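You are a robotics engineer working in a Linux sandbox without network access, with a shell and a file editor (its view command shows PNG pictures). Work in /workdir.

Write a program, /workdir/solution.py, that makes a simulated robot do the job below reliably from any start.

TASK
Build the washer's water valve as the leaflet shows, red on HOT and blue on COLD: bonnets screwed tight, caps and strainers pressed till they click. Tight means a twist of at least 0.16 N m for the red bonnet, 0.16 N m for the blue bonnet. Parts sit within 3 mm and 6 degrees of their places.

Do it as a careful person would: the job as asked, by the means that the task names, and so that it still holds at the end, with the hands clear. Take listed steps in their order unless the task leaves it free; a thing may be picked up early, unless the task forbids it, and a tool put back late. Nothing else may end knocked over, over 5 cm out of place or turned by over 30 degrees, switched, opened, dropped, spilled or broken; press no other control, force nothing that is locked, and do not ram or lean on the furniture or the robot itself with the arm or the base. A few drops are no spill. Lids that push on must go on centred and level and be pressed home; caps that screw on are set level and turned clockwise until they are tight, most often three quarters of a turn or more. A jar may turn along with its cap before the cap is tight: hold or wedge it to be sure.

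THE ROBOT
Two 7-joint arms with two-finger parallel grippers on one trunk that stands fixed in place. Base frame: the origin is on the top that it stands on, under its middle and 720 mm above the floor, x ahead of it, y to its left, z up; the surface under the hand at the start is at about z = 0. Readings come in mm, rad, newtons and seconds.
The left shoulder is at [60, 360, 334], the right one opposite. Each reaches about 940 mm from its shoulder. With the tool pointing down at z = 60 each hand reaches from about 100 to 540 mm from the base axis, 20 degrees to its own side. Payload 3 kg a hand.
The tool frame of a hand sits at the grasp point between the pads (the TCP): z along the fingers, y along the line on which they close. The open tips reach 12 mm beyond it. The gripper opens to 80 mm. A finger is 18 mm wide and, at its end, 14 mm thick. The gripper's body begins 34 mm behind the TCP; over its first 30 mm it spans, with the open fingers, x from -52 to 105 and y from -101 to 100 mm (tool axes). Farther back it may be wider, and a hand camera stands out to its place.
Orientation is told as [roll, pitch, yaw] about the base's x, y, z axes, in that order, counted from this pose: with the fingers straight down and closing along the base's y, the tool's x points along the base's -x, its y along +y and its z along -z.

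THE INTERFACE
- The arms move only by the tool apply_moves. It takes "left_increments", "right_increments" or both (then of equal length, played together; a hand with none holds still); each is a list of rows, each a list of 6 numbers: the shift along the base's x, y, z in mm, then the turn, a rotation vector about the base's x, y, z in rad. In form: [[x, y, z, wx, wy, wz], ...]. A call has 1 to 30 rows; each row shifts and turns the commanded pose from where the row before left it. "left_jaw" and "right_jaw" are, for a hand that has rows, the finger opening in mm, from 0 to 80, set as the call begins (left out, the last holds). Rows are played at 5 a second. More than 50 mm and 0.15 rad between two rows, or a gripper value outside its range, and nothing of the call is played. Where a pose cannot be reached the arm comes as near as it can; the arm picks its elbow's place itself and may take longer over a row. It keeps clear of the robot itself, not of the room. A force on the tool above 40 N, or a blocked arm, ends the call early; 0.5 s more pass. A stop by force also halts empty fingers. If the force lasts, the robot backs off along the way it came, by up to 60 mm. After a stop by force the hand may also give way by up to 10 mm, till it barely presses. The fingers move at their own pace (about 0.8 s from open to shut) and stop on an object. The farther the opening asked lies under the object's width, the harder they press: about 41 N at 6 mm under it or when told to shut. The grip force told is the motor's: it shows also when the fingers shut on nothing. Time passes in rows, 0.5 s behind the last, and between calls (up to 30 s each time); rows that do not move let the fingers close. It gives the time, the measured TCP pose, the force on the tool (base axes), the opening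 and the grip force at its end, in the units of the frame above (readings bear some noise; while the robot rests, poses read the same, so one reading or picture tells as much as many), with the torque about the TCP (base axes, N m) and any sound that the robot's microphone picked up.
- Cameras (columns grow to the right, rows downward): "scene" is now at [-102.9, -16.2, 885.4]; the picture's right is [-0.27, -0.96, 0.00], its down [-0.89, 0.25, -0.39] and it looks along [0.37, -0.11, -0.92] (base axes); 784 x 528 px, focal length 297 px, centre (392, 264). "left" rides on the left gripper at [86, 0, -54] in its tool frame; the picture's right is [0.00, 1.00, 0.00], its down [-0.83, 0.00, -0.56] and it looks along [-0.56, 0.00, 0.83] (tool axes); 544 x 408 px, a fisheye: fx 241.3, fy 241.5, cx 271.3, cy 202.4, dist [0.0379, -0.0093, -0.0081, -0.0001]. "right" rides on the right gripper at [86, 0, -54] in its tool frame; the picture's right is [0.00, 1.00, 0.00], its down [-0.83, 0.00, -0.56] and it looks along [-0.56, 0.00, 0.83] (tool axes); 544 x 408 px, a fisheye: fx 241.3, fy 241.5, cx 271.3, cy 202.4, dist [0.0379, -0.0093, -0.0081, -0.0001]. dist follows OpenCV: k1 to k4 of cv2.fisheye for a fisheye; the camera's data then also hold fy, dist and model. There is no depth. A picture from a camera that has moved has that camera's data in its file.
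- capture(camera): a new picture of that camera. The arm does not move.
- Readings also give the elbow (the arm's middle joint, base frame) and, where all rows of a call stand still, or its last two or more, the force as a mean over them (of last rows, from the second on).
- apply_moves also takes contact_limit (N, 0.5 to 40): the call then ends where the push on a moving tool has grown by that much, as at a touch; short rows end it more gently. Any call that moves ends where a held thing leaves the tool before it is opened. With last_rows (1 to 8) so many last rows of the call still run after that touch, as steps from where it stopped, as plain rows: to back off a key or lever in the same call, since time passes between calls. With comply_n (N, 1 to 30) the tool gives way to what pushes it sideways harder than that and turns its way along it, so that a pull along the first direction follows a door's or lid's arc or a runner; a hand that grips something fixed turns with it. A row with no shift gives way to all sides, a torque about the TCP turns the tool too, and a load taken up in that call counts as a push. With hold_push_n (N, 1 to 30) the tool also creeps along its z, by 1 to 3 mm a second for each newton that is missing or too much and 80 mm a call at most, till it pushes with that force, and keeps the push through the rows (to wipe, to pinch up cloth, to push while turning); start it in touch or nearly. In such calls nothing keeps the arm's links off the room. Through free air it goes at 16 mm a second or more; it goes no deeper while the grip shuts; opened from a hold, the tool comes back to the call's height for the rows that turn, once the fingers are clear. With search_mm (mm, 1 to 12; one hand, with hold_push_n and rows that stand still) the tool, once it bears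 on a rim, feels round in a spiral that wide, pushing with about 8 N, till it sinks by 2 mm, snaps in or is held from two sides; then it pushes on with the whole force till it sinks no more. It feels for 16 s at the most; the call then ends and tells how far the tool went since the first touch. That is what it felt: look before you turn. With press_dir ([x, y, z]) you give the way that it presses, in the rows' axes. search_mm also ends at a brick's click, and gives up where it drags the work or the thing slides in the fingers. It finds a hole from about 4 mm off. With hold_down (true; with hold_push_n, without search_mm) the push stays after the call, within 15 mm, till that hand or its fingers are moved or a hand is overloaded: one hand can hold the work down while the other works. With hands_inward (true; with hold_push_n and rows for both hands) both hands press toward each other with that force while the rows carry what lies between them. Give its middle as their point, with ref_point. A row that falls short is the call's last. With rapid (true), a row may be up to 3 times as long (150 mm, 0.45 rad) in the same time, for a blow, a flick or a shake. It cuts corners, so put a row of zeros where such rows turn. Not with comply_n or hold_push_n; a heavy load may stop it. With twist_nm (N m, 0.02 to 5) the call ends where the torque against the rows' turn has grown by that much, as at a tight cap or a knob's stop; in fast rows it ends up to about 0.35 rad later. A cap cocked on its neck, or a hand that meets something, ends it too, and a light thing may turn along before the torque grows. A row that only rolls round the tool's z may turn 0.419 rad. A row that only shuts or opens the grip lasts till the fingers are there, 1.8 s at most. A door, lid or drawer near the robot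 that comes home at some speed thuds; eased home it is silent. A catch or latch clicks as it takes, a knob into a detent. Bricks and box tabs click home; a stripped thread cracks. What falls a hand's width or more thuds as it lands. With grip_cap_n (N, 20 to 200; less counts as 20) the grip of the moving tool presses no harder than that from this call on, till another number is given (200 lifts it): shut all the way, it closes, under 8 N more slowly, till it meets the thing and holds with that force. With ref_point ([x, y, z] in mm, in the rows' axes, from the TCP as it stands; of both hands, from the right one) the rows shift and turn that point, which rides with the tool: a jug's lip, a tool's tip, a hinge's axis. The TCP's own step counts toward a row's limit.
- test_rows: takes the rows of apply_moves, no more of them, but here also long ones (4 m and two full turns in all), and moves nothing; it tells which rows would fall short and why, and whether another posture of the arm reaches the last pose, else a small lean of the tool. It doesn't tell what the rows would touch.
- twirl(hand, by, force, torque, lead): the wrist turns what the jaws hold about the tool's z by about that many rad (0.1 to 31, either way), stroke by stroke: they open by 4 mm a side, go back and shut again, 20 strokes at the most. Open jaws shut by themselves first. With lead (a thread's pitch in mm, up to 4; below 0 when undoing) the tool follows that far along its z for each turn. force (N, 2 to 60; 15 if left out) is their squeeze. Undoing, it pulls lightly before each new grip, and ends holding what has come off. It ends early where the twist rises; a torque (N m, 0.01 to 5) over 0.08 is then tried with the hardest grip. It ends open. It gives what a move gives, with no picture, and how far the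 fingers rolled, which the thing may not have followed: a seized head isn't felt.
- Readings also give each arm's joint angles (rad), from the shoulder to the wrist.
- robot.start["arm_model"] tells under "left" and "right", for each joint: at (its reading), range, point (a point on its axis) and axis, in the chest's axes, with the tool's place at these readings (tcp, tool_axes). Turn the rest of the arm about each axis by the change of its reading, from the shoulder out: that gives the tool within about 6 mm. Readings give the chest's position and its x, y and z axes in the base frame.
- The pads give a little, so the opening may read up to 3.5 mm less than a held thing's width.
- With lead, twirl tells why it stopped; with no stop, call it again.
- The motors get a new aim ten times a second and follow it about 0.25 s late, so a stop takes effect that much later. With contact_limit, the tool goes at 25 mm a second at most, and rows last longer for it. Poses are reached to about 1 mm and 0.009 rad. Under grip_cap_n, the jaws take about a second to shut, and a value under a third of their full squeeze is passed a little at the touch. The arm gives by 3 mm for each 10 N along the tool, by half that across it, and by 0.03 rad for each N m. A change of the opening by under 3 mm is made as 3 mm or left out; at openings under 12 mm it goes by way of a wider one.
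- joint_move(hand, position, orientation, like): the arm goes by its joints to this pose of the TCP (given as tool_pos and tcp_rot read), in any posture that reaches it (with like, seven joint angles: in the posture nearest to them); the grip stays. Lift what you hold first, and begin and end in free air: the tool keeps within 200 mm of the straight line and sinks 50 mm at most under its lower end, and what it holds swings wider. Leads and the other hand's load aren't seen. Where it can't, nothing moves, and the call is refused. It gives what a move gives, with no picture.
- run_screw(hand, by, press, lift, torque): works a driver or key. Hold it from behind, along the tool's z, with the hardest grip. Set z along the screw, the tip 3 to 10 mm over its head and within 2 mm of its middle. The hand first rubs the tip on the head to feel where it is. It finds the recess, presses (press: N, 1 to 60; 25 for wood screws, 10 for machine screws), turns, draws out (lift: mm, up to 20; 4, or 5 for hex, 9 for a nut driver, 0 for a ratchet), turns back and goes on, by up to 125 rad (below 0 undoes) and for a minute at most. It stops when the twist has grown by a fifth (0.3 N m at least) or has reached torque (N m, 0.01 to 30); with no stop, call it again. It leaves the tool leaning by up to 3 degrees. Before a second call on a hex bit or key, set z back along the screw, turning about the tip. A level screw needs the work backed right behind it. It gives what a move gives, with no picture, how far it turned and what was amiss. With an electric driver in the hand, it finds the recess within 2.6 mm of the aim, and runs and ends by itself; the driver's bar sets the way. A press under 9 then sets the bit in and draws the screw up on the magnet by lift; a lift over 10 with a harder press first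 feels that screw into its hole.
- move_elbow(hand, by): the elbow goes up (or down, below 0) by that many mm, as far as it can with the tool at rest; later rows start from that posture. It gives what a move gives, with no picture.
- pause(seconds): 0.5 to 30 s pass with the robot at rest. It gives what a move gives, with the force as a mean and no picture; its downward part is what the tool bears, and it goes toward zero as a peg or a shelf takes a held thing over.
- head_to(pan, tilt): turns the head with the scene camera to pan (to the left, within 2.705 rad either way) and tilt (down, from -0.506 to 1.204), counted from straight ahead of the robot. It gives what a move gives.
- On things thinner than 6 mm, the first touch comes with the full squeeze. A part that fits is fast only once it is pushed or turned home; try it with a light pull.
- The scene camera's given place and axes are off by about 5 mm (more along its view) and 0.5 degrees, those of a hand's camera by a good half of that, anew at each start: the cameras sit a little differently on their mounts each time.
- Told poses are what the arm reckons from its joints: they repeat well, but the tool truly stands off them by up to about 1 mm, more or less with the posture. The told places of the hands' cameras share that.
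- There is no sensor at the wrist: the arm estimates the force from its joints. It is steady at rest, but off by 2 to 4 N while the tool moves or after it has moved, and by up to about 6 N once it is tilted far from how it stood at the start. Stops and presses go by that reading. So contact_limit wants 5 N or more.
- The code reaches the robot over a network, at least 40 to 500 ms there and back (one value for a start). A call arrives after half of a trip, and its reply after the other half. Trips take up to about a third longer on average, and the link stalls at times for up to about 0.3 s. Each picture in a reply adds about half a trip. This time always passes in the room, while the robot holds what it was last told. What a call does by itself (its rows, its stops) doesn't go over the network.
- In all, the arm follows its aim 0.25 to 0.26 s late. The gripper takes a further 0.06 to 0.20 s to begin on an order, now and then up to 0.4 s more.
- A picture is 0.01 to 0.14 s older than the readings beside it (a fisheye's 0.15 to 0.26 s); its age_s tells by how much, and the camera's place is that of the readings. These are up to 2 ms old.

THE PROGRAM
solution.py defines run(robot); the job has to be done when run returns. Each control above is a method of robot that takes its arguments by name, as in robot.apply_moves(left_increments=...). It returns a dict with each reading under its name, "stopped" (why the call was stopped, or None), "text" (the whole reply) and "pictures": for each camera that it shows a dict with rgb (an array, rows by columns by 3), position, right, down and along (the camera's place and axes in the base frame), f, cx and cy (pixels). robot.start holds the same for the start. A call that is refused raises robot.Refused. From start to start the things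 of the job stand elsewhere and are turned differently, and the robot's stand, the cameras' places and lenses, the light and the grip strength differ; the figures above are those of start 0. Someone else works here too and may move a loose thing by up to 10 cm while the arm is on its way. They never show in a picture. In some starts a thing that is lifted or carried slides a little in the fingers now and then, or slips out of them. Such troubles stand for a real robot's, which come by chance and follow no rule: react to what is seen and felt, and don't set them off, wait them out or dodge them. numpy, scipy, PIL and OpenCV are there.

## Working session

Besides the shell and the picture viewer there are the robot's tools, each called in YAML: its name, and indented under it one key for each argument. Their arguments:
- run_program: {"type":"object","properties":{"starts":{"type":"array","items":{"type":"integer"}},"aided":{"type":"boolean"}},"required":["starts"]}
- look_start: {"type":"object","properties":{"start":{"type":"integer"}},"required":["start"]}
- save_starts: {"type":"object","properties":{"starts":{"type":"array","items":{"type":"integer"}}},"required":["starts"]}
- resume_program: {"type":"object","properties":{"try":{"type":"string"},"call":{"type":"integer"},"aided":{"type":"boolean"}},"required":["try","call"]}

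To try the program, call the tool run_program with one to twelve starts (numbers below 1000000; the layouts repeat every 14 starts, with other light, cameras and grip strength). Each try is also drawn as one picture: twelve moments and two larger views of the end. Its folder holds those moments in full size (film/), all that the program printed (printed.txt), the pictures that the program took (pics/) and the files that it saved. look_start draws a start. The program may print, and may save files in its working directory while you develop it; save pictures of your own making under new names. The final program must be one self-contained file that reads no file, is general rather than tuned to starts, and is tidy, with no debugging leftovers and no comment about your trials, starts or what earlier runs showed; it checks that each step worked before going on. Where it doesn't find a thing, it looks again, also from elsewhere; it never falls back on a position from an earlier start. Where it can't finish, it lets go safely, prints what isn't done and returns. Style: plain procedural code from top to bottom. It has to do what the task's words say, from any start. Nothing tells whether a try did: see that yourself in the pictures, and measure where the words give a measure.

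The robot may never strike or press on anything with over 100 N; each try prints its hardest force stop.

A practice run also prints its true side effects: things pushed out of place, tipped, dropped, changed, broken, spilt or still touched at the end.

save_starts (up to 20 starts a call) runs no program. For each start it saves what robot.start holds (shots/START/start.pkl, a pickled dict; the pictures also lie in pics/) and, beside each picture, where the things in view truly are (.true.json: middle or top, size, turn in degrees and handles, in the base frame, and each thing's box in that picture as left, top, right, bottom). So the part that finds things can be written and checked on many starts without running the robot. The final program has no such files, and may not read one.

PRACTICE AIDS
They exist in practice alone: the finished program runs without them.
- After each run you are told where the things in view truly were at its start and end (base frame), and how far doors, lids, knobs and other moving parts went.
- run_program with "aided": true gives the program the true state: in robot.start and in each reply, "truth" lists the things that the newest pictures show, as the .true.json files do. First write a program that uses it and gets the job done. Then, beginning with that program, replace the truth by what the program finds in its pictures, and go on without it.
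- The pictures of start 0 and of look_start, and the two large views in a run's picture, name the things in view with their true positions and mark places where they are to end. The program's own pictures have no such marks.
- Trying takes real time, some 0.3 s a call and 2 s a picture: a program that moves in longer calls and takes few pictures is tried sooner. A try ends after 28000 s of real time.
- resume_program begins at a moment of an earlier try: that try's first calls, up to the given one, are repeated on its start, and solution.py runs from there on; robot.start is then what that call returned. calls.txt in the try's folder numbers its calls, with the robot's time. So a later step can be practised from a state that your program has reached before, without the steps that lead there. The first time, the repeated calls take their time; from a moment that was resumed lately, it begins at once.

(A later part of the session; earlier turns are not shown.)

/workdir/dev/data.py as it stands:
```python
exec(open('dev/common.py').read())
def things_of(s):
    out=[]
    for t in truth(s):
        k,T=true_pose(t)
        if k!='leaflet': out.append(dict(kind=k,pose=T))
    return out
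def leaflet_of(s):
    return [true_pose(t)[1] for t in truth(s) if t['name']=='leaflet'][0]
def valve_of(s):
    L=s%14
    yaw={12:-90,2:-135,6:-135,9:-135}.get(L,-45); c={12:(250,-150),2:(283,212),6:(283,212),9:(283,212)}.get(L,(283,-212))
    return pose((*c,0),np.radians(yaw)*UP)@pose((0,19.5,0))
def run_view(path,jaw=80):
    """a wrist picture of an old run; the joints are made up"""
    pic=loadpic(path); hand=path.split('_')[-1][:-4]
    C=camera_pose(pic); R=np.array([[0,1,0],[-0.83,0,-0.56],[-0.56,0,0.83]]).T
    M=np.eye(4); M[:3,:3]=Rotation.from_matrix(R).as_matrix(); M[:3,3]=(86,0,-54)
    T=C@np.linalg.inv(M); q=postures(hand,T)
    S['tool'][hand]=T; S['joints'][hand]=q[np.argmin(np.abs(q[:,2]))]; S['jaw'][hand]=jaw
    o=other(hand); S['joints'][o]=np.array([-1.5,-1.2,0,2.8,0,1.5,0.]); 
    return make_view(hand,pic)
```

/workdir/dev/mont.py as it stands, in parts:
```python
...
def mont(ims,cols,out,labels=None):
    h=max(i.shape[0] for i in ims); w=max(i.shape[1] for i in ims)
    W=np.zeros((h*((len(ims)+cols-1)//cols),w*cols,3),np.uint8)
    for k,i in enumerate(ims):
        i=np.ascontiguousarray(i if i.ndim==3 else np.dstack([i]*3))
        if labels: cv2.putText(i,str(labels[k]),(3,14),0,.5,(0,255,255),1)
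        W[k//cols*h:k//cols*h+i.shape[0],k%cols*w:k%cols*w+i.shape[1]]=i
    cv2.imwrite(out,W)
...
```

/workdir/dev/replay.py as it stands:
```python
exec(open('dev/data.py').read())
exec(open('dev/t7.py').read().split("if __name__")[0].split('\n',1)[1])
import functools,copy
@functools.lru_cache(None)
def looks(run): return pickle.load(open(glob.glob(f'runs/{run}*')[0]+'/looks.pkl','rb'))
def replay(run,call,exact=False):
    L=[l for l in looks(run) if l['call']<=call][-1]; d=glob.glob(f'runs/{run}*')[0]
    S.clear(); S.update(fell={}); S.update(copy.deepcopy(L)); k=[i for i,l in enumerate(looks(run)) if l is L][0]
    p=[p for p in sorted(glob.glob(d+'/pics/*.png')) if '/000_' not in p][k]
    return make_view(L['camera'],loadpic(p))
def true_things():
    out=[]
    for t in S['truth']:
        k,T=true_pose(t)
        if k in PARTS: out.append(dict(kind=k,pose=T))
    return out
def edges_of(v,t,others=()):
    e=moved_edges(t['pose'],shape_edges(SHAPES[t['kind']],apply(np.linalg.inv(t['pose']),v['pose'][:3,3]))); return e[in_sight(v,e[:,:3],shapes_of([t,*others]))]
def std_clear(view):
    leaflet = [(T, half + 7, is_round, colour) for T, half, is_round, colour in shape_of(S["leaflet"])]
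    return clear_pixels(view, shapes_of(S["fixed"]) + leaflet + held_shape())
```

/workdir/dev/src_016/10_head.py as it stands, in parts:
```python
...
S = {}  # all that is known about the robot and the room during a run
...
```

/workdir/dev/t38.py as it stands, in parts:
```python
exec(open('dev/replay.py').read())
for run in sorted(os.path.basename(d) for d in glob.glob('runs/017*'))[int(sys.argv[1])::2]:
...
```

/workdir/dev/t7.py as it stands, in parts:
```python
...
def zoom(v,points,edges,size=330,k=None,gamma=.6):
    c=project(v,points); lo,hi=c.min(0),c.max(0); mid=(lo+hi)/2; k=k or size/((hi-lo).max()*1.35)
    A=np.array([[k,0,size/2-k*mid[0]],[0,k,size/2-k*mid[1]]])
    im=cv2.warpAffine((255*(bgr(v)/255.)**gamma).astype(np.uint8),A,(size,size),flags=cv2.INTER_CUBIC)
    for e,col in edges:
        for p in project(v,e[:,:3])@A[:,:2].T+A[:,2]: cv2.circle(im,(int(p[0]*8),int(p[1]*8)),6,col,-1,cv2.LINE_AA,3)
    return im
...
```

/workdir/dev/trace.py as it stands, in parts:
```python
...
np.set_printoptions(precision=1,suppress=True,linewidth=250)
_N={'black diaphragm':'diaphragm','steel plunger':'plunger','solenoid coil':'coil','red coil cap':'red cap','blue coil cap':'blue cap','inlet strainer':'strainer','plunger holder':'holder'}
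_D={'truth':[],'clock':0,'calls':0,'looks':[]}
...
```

```bash
cd /workdir; for s in 561 562 563 565 569 570 572 573; do echo == $s; awk '/install plunger red/{p=1} /install coil red/{p=0} p' runs/018_start$s/log.txt | grep -v 'RECOVER\|REFUSED' | cut -c1-170 | uniq -f2 | head -34; done
```

```text
== 561
[220  597s] install plunger red
[220  597s]   pick plunger left [ 369.9 -363.    59. ] lean -0.00 tilt 0.00
[226  605s]     fit plunger moved [-0.1 -0.1 -0. ] [-0.  0.  0.] share 0.75 true-est [-1.1  0.9  0. ] tilt 0 yaw -43.0 est yaw 137 tilt 0
[236  622s] DROPPED plunger 0.07
[237  623s] PRINT the plunger slipped out of the fingers; trying again
[245  638s]     on site None true-est [  97.1 -177.2  -48. ] tilt 35 yaw -40.0
[245  638s]   pick plunger left [ 410.4 -399.4   60.8] lean 0.25 tilt 0.00
[249  645s]     fit plunger moved [-0.   0.1  0. ] [ 0. -0. -0.] share 0.94 true-est [-0.9  0.4  0. ] tilt 0 yaw -43.0 est yaw 137 tilt 0
[254  657s]   picked w 8.6
[254  657s]   fit_part left  1
[258  662s]     fit plunger moved [-1.   0.   0.3] [-0.1  0.2 -0. ] share 0.89 true-est [0.6 0.1 0.7] tilt 1 yaw -30.0 est yaw 150 tilt 0
[258  662s]     valve [-0.1 -0.4 -0.4] [-0.  -0.1  0. ]
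[260  668s]     lower [0.1 0.6 0.9]
[266  676s]     on site [0. 0. 0.] true-est [-0.9 -0.2  0. ] tilt 0 yaw -30.0
[266  676s] install plunger blue
[266  676s]   pick plunger left [ 346.8 -322.    38.1] lean 0.25 tilt 1.57
[269  680s]     fit plunger moved [ 1.2 -1.7 -0. ] [ 0.   0.  -0.5] share 0.66 true-est [ 2.3 -4.3 11.2] tilt 45 yaw -38.0 est yaw -69 tilt 90
[273  690s]     lower [-0.   0.3 -4. ]
[275  693s] PRINT the fingers do not feel the plunger where it was seen; trying again
[282  703s]     on site None true-est [-57.5  56.3   0. ] tilt 0 yaw -30.0
[282  703s]   pick plunger left [ 353.1 -322.9   38.2] lean -0.25 tilt 1.57
[286  712s]     fit plunger moved [-1.9  2.4  0. ] [ 0.   0.  -2.4] share 0.54 true-est [  4.8 -14.1  11.2] tilt 45 yaw -38.0 est yaw -72 tilt 90
[290  722s]     lower [ 0.1 -0.2 -3.3]
[292  726s] PRINT the fingers do not feel the plunger where it was seen; trying again
[300  738s]     on site None true-est [-57.5  56.3   0. ] tilt 0 yaw -30.0
[300  738s]   pick plunger left [ 352.5 -316.3   38.2] lean 0.25 tilt 1.57
[305  749s]     fit plunger moved [ 2.8 -3.3  0. ] [-0.  -0.   1.7] share 0.56 true-est [ 2.3 -9.1 11.2] tilt 45 yaw -38.0 est yaw -70 tilt 90
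[305  749s]   NOT AS PLANNED w 79.9
[305  749s]   pick plunger right [ 330.1 -411.2   17.3] lean 0.80 tilt 1.57
[311  766s]     fit plunger moved [0. 0. 0.] [0. 0. 0.] share 0.00 true-est [40.2 46.7 33.2] tilt 45 yaw -38.0 est yaw 113 tilt 90
[311  766s]   NOT AS PLANNED w 79.4
[311  766s]   pick plunger left [ 366.3 -317.8   36.3] lean -0.00 tilt 1.57
[317  781s]     fit plunger moved [ 1.3 -2.3 -0. ] [-0.  -0.  -0.5] share 0.60 true-est [ 1.5 -9.7 11.2] tilt 45 yaw -38.0 est yaw -74 tilt 90
[321  791s]     lower [ 0.  -0.1 -4.5]
== 562
[224  664s] install plunger red
[224  664s]   pick plunger right [156.7 123.8  59. ] lean 0.00 tilt 0.00
[227  668s]     fit plunger moved [ 0.5 -0.8 -0. ] [ 0.  0. -0.] share 0.78 true-est [0.4 0.2 0. ] tilt 0 yaw -151.0 est yaw 29 tilt 0
[237  686s] DROPPED plunger 0.10
[238  688s] PRINT the plunger slipped out of the fingers; trying again
[244  698s]     on site None true-est [-127.2  -86.9  -69. ] tilt 124 yaw 9.0
[244  698s]   pick plunger right [108.   96.4  59. ] lean -0.00 tilt 0.00
[247  703s]     fit plunger moved [-0.1 -0.5 -0. ] [ 0. -0. -0.] share 0.83 true-est [ 0.4 -0.3  0. ] tilt 0 yaw -151.0 est yaw 29 tilt 0
[252  716s]   picked w 8.8
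[252  716s]   fit_part right  1
[255  719s]     fit plunger moved [-0.5  0.5 -1.2] [ 0.1 -0.3  0. ] share 0.94 true-est [ 0.3 -0.4 -1.2] tilt 1 yaw -165.0 est yaw 15 tilt 0
[255  719s]     valve [-0.1  0.2 -0.2] [-0.1 -0.  -0.1]
[257  726s]     lower [-0.1  0.3  2.1]
[263  734s]     on site [0. 0. 3.] true-est [0.8 0.1 0. ] tilt 0 yaw -165.0
[263  734s] install plunger blue
[263  734s] SEARCH plunger
[273  758s]   pick plunger right [217.2 150.2  17.2] lean -0.45 tilt 1.57
[278  778s]     fit plunger moved [ 0.2 -0.7 -0. ] [-0.  0.  2.] share 0.26 true-est [-8.6  5.6 13.2] tilt 124 yaw 9.0 est yaw 53 tilt 90
[278  778s]   NOT AS PLANNED w 80.0
[278  778s] SEARCH plunger
[281  784s] PRINT no hand can get at the plunger; trying again
[287  796s]     on site None true-est [57.4 56.6  0. ] tilt 0 yaw -165.0
[287  796s] PRINT no hand can get at the plunger; trying again
[293  806s]     on site None true-est [57.4 56.6  0. ] tilt 0 yaw -165.0
[293  806s] PRINT no hand can get at the plunger; trying again
[299  815s]     on site None true-est [57.4 56.6  0. ] tilt 0 yaw -165.0
[299  815s] PRINT no hand can get at the plunger; trying again
[305  825s]     on site None true-est [57.4 56.6  0. ] tilt 0 yaw -165.0
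[305  825s] PRINT no hand can get at the plunger; trying again
[311  835s]     on site None true-est [57.4 56.6  0. ] tilt 0 yaw -165.0
[311  835s] PRINT no hand can get at the plunger; trying again
[317  845s]     on site None true-est [57.4 56.6  0. ] tilt 0 yaw -165.0
[317  845s] PRINT no hand can get at the plunger; trying again
[323  855s]     on site None true-est [57.4 56.6  0. ] tilt 0 yaw -165.0
== 563
[322  848s] install plunger red
[322  848s]   pick plunger left [ 460.8 -248.6   59. ] lean -0.00 tilt 0.00
[326  853s]     fit plunger moved [ 0.1  0.1 -0. ] [-0. -0. -0.] share 0.78 true-est [ 1.1 -0.6 -0. ] tilt 0 yaw -12.0 est yaw -12 tilt 0
[336  870s] DROPPED plunger 0.08
[337  871s] PRINT the plunger slipped out of the fingers; trying again
[343  883s]     on site None true-est [216.9 -84.6 -60. ] tilt 90 yaw 76.0
[343  883s]   pick plunger right [ 499.8 -261.4   39.1] lean 0.80 tilt 1.57
[349  894s]     fit plunger moved [-0.1  1.3 -0. ] [-0.  -0.  -1.8] share 0.62 true-est [ 1.5 -2.6  0.2] tilt 90 yaw 76.0 est yaw -15 tilt 90
[349  894s]     fit plunger moved [-0.1 -0.2  0. ] [-0.  0. -0.] share 0.79 true-est [ 1.8 -1.1 -0. ] tilt 0 yaw -12.0 est yaw -11 tilt 0
[353  903s]     lower [ 0.7 -0.3 -2.6]
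[355  906s]   picked w 8.4
[355  906s]   fit_part right (helper) 1
[361  916s]     fit plunger moved [-0.5  0.  -0. ] [-0.  -1.3  0. ] share 0.91 true-est [ 0.7 -0.3 -0.5] tilt 1 yaw -63.0 est yaw -75 tilt 2
[361  916s]     valve [-0.3  0.6 -0.3] [ 0.1 -0.   0.2]
[363  922s]     lower [0.  1.  9.2]
[375  945s]     on site [0. 0. 0.] true-est [ 0.9 -0.6  0. ] tilt 0 yaw -65.0
[375  945s] install plunger blue
[375  945s]   pick plunger left [ 515.3 -258.7   59. ] lean -0.00 tilt 0.00
[378  948s]     fit plunger moved [0.2 0.2 0. ] [-0.  0.  0.] share 0.86 true-est [ 1.3 -0.3 -0. ] tilt 0 yaw -12.0 est yaw -12 tilt 0
[388  966s] DROPPED plunger 0.12
[389  966s] PRINT the plunger slipped out of the fingers; trying again
[395  976s]     on site None true-est [-55.6  56.1   0. ] tilt 0 yaw -65.0
[395  976s] SEARCH plunger
[416 1024s]   pick plunger right [ 574.5 -325.5   14.5] lean -0.00 tilt 1.57
[423 1042s]     fit plunger moved [ 0.1  1.7 -0. ] [-0. -0. -1.] share 0.02 true-est [-9.9 35.4 21.2] tilt 180 yaw 180.0 est yaw 112 tilt 90
[423 1042s]   NOT AS PLANNED w 80.0
[423 1042s] SEARCH plunger
[448 1100s]   pick plunger right [ 574.7 -323.3   14.5] lean -0.00 tilt 1.57
[451 1108s]     fit plunger moved [ 0.2  1.  -0. ] [-0.  -0.  -0.6] share 0.08 true-est [-10.4  33.8  21.2] tilt 180 yaw 180.0 est yaw -68 tilt 90
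[451 1108s]   NOT AS PLANNED w 80.0
[451 1108s] SEARCH plunger
[471 1154s]   pick plunger right [ 584.6 -300.2   17.3] lean 0.80 tilt 1.57
[474 1161s]     fit plunger moved [ 1.7  0.4 -0. ] [-0.  -0.  -2.2] share 0.19 true-est [-14.3  17.   21.2] tilt 180 yaw 180.0 est yaw 136 tilt 90
[474 1161s]   NOT AS PLANNED w 80.0
== 565
[229  604s] install plunger red
[229  604s]   pick plunger left [ 408.2 -303.    59. ] lean 0.00 tilt 0.00
[232  607s]     fit plunger moved [-0.3  0.2  0. ] [-0.  0. -0.] share 0.83 true-est [ 0.6  0.4 -0. ] tilt 0 yaw -39.0 est yaw 141 tilt 0
[242  624s] DROPPED plunger 0.11
[243  625s] PRINT the plunger slipped out of the fingers; trying again
[249  634s]     on site None true-est [189.2 -68.2 -82. ] tilt 90 yaw -33.0
[249  634s]   pick plunger left [ 465.5 -221.7   16.4] lean 0.25 tilt 1.57
[252  639s]     fit plunger moved [ 1.  -0.2 -0. ] [ 0.  -0.   0.3] share 0.31 true-est [0.6 3.3 0.2] tilt 90 yaw -33.0 est yaw -122 tilt 90
[256  649s]     lower [ 0.3 -0.2 -2. ]
[258  653s]   picked w 8.5
[258  653s]   put left 1.57
[261  655s]     fit plunger moved [ 0.6 -0.1  1.5] [-0.  -0.4  0. ] share 0.94 true-est [2.1 2.1 1.8] tilt 90 yaw -49.0 est yaw -139 tilt 90
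[263  664s]     lower [ 0.3 -0.3 -1.2]
[268  669s]   was put [ 480.  -234.    89.8] cpu 8s
[268  669s]   pick plunger left [ 480.3 -235.2   17.3] lean 0.80 tilt 1.57
[272  679s]     fit plunger moved [-1.1  0.5 -0. ] [-0.   0.  -1.4] share 0.60 true-est [ 1.1 -1.5  0.2] tilt 90 yaw -49.0 est yaw -140 tilt 90
[276  688s]     lower [ 0.5  0.1 -2. ]
[278  692s]   picked w 8.6
[278  692s]   fit_part left  1
[283  701s]     fit plunger moved [-0.1  1.1  0.5] [-0.1 -0.9  0. ] share 0.86 true-est [ 0.8  0.1 -0.3] tilt 179 yaw 29.0 est yaw -75 tilt 1
[283  701s]     valve [ 0.2 -0.8  0. ] [-0.  -0.1 -0. ]
[285  706s]     lower [-0.4  0.4  8.1]
[292  716s]     on site [0. 0. 0.] true-est [ 1.2 -0.2  0. ] tilt 180 yaw 28.0
[292  716s] install plunger blue
[292  716s]   pick plunger left [ 451.9 -338.3   59. ] lean 0.00 tilt 0.00
[295  720s]     fit plunger moved [-0.4  0.1  0. ] [ 0. -0. -0.] share 0.83 true-est [ 0.5 -0.2  0. ] tilt 0 yaw -39.0 est yaw 141 tilt 0
[305  737s] DROPPED plunger 0.07
[306  737s] PRINT the plunger slipped out of the fingers; trying again
[312  748s]     on site None true-est [-55.4  56.4   0. ] tilt 180 yaw 28.0
[312  748s]   pick plunger right [ 526.2 -403.2   17.3] lean 0.80 tilt 1.57
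[320  764s]     fit plunger moved [-0.7 -0.2 -0. ] [-0.  -0.   2.4] share 0.52 true-est [-1.5 -0.1  0.2] tilt 90 yaw 47.0 est yaw -41 tilt 90
[324  774s]     lower [ 0.1 -0.6 -2. ]
[326  777s]   picked w 8.3
[326  777s]   fit_part right (helper) 1
== 569
[260  737s] install plunger red
[260  737s]   pick plunger right [247.4   8.5  59. ] lean 0.00 tilt 0.00
[264  742s]     fit plunger moved [-0.  0. -0.] [ 0. -0.  0.] share 0.75 true-est [-1.4  0.2  0. ] tilt 0 yaw -149.0 est yaw 31 tilt 0
[274  760s] DROPPED plunger 0.06
[275  761s] PRINT the plunger slipped out of the fingers; trying again
[283  774s]     on site None true-est [ -78.  -220.5  -55. ] tilt 0 yaw -142.0
[283  774s]   pick plunger right [247.6   8.4  59. ] lean 0.00 tilt 0.00
[287  780s]     fit plunger moved [-0.7 -0.2 -0. ] [-0.  0. -0.] share 0.78 true-est [-1.1  0.1  0. ] tilt 0 yaw -142.0 est yaw 30 tilt 0
[292  792s]   picked w 8.6
[292  792s]   fit_part right  1
[296  797s]     fit plunger moved [ 0.3 -0.1  0.1] [-0.   0.2  0. ] share 0.92 true-est [-0.5  0.  -1.9] tilt 1 yaw -129.0 est yaw 45 tilt 0
[296  797s]     valve [ 0.3  0.4 -0.4] [-0.1 -0.1  0. ]
[298  804s]     lower [ 0.1 -0.3  2.1]
[304  811s]     on site [0. 0. 3.] true-est [-1.  -0.5  0. ] tilt 0 yaw -129.0
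[304  811s] install plunger blue
[304  811s]   pick plunger right [199.4 -20.   59. ] lean 0.00 tilt 0.00
[308  817s]     fit plunger moved [-0.  -0.1 -0. ] [ 0. -0. -0.] share 0.71 true-est [-1.1 -0.8  0. ] tilt 0 yaw -149.0 est yaw 31 tilt 0
[318  835s] DROPPED plunger 0.08
[319  836s] PRINT the plunger slipped out of the fingers; trying again
[325  846s]     on site None true-est [55.7 55.9  0. ] tilt 0 yaw -129.0
[325  846s] SEARCH plunger
[353  916s]   pick plunger right [75.9 51.4 17.1] lean 0.88 tilt 1.57
[356  922s]     fit plunger moved [-0.1  0.  -0. ] [ 0.  -0.  -0.8] share 0.15 true-est [ -7.5 -14.5   0.2] tilt 90 yaw -28.0 est yaw 69 tilt 90
[356  922s]   NOT AS PLANNED w 79.2
[356  922s] SEARCH plunger
[499 1243s] PRINT no plunger is to be found; trying again
[509 1260s]     on site None true-est [55.7 55.9  0. ] tilt 0 yaw -129.0
[509 1260s] SEARCH plunger
[520 1282s] PRINT no hand can get at the plunger; trying again
[526 1294s]     on site None true-est [55.7 55.9  0. ] tilt 0 yaw -129.0
[526 1294s] PRINT no hand can get at the plunger; trying again
[532 1302s]     on site None true-est [55.7 55.9  0. ] tilt 0 yaw -129.0
[532 1302s] SEARCH plunger
[535 1306s] PRINT no hand can get at the plunger; trying again
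== 570
[239  637s] install plunger red
[239  637s]   pick plunger left [ 429.1 -343.    59. ] lean 0.00 tilt 0.00
[242  641s]     fit plunger moved [ 0.2  0.5 -0. ] [-0. -0.  0.] share 0.81 true-est [ 0.6  0.1 -0. ] tilt 0 yaw -54.0 est yaw 126 tilt 0
[252  658s] DROPPED plunger 0.09
[253  659s] PRINT the plunger slipped out of the fingers; trying again
[259  670s]     on site None true-est [ 194.  -216.1  -55. ] tilt 0 yaw -54.0
[259  670s]   pick plunger right [ 417.5 -437.    17.3] lean 0.80 tilt 1.57
[265  684s]     fit plunger moved [ 1.5 -0.6 -0. ] [-0.   0.  -3.7] share 0.68 true-est [0.4 0.1 0.2] tilt 90 yaw -12.0 est yaw -103 tilt 90
[269  693s]     lower [-0.5 -0.8 -2.3]
[271  696s]   picked w 8.4
[271  696s]   fit_part right (helper) 1
[275  706s]     fit plunger moved [ 3.7 -0.8  2.7] [ 0.1  0.4 -0. ] share 0.68 true-est [ 0.2 -1.3  3.7] tilt 180 yaw -24.0 est yaw -105 tilt 0
[275  706s]     valve [ 0.2  1.1 -0.2] [ 0.  -0.1  0. ]
[277  711s]     lower [-0.8  0.   5.6]
[287  728s]     on site [0. 0. 0.] true-est [-0.  -0.1  0. ] tilt 180 yaw -24.0
[287  728s] install plunger blue
[287  728s]   pick plunger left [ 460.4 -388.2   60.9] lean 0.25 tilt 0.00
[291  736s]     fit plunger moved [-0.  -0.3  0. ] [-0.  0. -0.] share 0.83 true-est [1.  0.3 0. ] tilt 0 yaw -54.0 est yaw 126 tilt 0
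[301  755s] DROPPED plunger 0.09
[302  756s] PRINT the plunger slipped out of the fingers; trying again
[308  766s]     on site None true-est [-56.4  56.7   0. ] tilt 180 yaw -24.0
[308  766s]   pick plunger right [ 391.3 -487.9   17.3] lean 0.80 tilt 1.57
[313  776s]     fit plunger moved [-0.3  1.6 -0. ] [ 0.   0.  -3.1] share 0.52 true-est [-0.2 -0.5  0.2] tilt 90 yaw -136.0 est yaw 130 tilt 90
[317  785s]     lower [-0.6 -1.2 -2.3]
[319  789s]   picked w 8.4
[319  789s]   fit_part right (helper) 1
[324  799s]     fit plunger moved [-1.2 -0.7  0. ] [ 0.1 -1.  -0. ] share 0.85 true-est [-0.1  0.5 -0.8] tilt 180 yaw 139.0 est yaw 105 tilt 1
[324  799s]     valve [-0.1  1.7  0.1] [ 0.  -0.  -0.1]
[326  804s]     lower [-0.  -0.8  9.3]
[337  827s]     on site [0. 0. 0.] true-est [0.6 1.7 0. ] tilt 180 yaw 139.0
== 572
[250  594s] install plunger red
[250  594s]   pick plunger left [ 231.5 -312.7   60.9] lean 0.25 tilt 0.00
[254  601s]     fit plunger moved [-0.1  0.4  0. ] [-0. -0.  0.] share 0.94 true-est [1.3 0.1 0. ] tilt 0 yaw -77.0 est yaw 103 tilt 0
[264  618s] DROPPED plunger 0.09
[265  619s] PRINT the plunger slipped out of the fingers; trying again
[271  629s]     on site None true-est [ -90.7 -212.1  -82. ] tilt 90 yaw -79.0
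[271  629s]   pick plunger left [ 245.  -366.9   60.9] lean -0.25 tilt 0.00
[274  635s]     fit plunger moved [-0.1 -0.2  0. ] [-0. -0.  0.] share 0.74 true-est [ 2.   1.3 -0. ] tilt 0 yaw -77.0 est yaw 103 tilt 0
[279  646s]   picked w 8.7
[279  646s]   fit_part left  1
[285  656s]     fit plunger moved [-1.5  0.1 -0.3] [-0.1 -1.3  0. ] share 1.00 true-est [2.1 0.9 0.1] tilt 0 yaw -90.0 est yaw 90 tilt 1
[285  656s]     valve [ 0.   0.1 -0.2] [-0.  -0.1  0.1]
[287  662s]     lower [ 0.  -0.   1.5]
[293  669s]     on site [0. 0. 0.] true-est [1.3 0.9 0. ] tilt 0 yaw -91.0
[293  669s] install plunger blue
[293  669s] PRINT no hand can get at the plunger; trying again
[299  678s]     on site None true-est [ 1.4 80.9  0. ] tilt 0 yaw -91.0
[299  678s] SEARCH plunger
[304  686s] PRINT no hand can get at the plunger; trying again
[304  686s] SEARCH plunger
[306  692s] PRINT no hand can get at the plunger; trying again
[306  692s] SEARCH plunger
[308  698s] PRINT no hand can get at the plunger; trying again
[308  698s] SEARCH plunger
[310  704s] PRINT no hand can get at the plunger; trying again
[310  704s] SEARCH plunger
[312  708s] PRINT no hand can get at the plunger; trying again
[312  708s] SEARCH plunger
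[314  714s] PRINT no hand can get at the plunger; trying again
[314  714s] SEARCH plunger
[316  719s] PRINT no hand can get at the plunger; trying again
[316  719s] SEARCH plunger
[318  724s] PRINT no hand can get at the plunger; trying again
[318  724s] SEARCH plunger
== 573
[217  646s] install plunger red
[217  646s]   pick plunger left [ 313.9 -373.1   60.8] lean 0.25 tilt 0.00
[220  652s]     fit plunger moved [-0.5  0.   0. ] [-0. -0.  0.] share 0.94 true-est [ 0.2 -0.5 -0. ] tilt 0 yaw -29.0 est yaw 151 tilt 0
[230  670s] DROPPED plunger 0.12
[231  671s] PRINT the plunger slipped out of the fingers; trying again
[239  683s]     on site None true-est [  50.7 -196.5  -39. ] tilt 0 yaw -30.0
[239  683s]   pick plunger left [ 363.1 -399.9   60.8] lean 0.25 tilt 0.00
[243  689s]     fit plunger moved [ 1.3 -0.8 -0. ] [ 0.  0. -0.] share 0.86 true-est [ 0.  -1.3  0. ] tilt 0 yaw -29.0 est yaw 150 tilt 0
[248  700s]   picked w 8.3
[248  700s]   fit_part left  1
[252  706s]     fit plunger moved [-0.2 -0.   0. ] [-0.1 -0.2 -0. ] share 0.93 true-est [ 0.5 -0.9  0.1] tilt 1 yaw -15.0 est yaw 165 tilt 0
[252  706s]     valve [-0.4 -0.  -0.3] [-0.  -0.1  0. ]
[254  712s]     lower [-0.   0.1  0.6]
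[260  720s]     on site [0. 0. 0.] true-est [-0.3 -1.5  0. ] tilt 0 yaw -15.0
[260  720s] install plunger blue
[260  720s] SEARCH plunger
[269  741s]   pick plunger left [ 313.9 -373.4   60.8] lean 0.25 tilt 0.00
[273  749s]     fit plunger moved [-0.   0.2  0. ] [0. 0. 0.] share 0.57 true-est [ 4.1  6.2 16. ] tilt 0 yaw -30.0 est yaw 150 tilt 0
[273  749s]   NOT AS PLANNED w 79.9
[273  749s] SEARCH plunger
[284  777s]   pick plunger left [ 314.1 -373.1   60.9] lean 0.25 tilt 0.00
[288  786s]     fit plunger moved [-2.7  0.3  0. ] [-0.  0. -0.] share 0.41 true-est [ 6.6  5.8 16. ] tilt 0 yaw -30.0 est yaw 151 tilt 0
[288  786s]   NOT AS PLANNED w 79.9
[288  786s]   pick plunger left [  66.9 -181.4   14.5] lean -0.00 tilt 1.57
[294  801s]     fit plunger moved [0. 0. 0.] [0. 0. 0.] share 0.00 true-est [200.1  28.4  82.2] tilt 0 yaw -15.0 est yaw 90 tilt 90
[294  801s]   NOT AS PLANNED w 79.9
[294  801s] SEARCH plunger
[303  823s]   pick plunger left [ 314.4 -372.6   60.8] lean 0.25 tilt 0.00
[308  836s]     fit plunger moved [ 0.2 -1.1 -0. ] [ 0. -0.  0.] share 0.37 true-est [ 1.  5. 16.] tilt 0 yaw -30.0 est yaw 149 tilt 0
[318  854s] DROPPED plunger 0.11
[319  855s] PRINT the plunger slipped out of the fingers; trying again
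[326  866s]     on site None true-est [-56.9  55.1   0. ] tilt 0 yaw -15.0
[326  866s]   pick plunger left [ 315.6 -373.6   60.8] lean 0.25 tilt 0.00
[330  871s]     fit plunger moved [-0.4  1.1  0. ] [-0. -0.  0.] share 0.91 true-est [-0.5 -0.5  0. ] tilt 0 yaw -18.0 est yaw 151 tilt 0
```

```bash
cd /workdir; ls runs | cut -c1-3 | sort | uniq -c | tr '\n' ' '; echo; for f in runs/01[0-68]*/log.txt; do awk -v f=$f '/DROPPED/{d=NR} /slipped/{ if(NR-d>1) print f, $0}' $f; done | cut -c6-120; cat > dev/t40.py <<'EOF'
exec(open('dev/replay.py').read())
ims=[];lab=[]
for a in sys.argv[1:]:
    s,c=a.split(':'); v=replay('018_start'+s,int(c))
    for t in S['truth']:
        if t['name']=='steel plunger':
            pts=np.array(t['centre'],float)+np.array([(x,y,z) for x in(-15,15) for y in (-15,15) for z in (-20,26)])
            ims.append(zoom(v,pts,[],260,gamma=.8)); lab.append(a+f" t{t['tilt']}")
mont(ims,6,'a.png',lab)
EOF
python dev/t40.py 565:292 565:283 570:287 570:337 563:375 563:423 561:269 561:266 562:278 569:356 573:273 572:304
```

```text
      1 002       1 003       1 004       2 005       3 007       3 008       3 009       4 010       1 011       4 012       8 013       1 014       4 015      12 016      10 017      12 018 
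012_start110/log.txt [ 48  128s] PRINT the diaphragm slipped out of the fingers; trying again
012_start110/log.txt [ 58  144s] PRINT the diaphragm slipped out of the fingers; trying again
013_start196/log.txt [ 60  139s] PRINT the diaphragm slipped out of the fingers; trying again
013_start198/log.txt [184  541s] PRINT the plunger slipped out of the fingers; trying again
016_start282/log.txt [183  440s] PRINT the blue bonnet slipped out of the fingers; trying again
016_start283/log.txt [407 1004s] PRINT the strainer slipped out of the fingers; trying again
016_start284/log.txt [194  474s] PRINT the red bonnet slipped out of the fingers; trying again
016_start288/log.txt [228  633s] PRINT the plunger slipped out of the fingers; trying again
016_start291/log.txt [190  537s] PRINT the blue bonnet slipped out of the fingers; trying again
016_start291/log.txt [302  852s] PRINT the coil slipped out of the fingers; trying again
018_start562/log.txt [480 1191s] PRINT the red cap slipped out of the fingers; trying again
018_start563/log.txt [272  670s] PRINT the blue bonnet slipped out of the fingers; trying again
018_start569/log.txt [115  271s] PRINT the diaphragm slipped out of the fingers; trying again
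```

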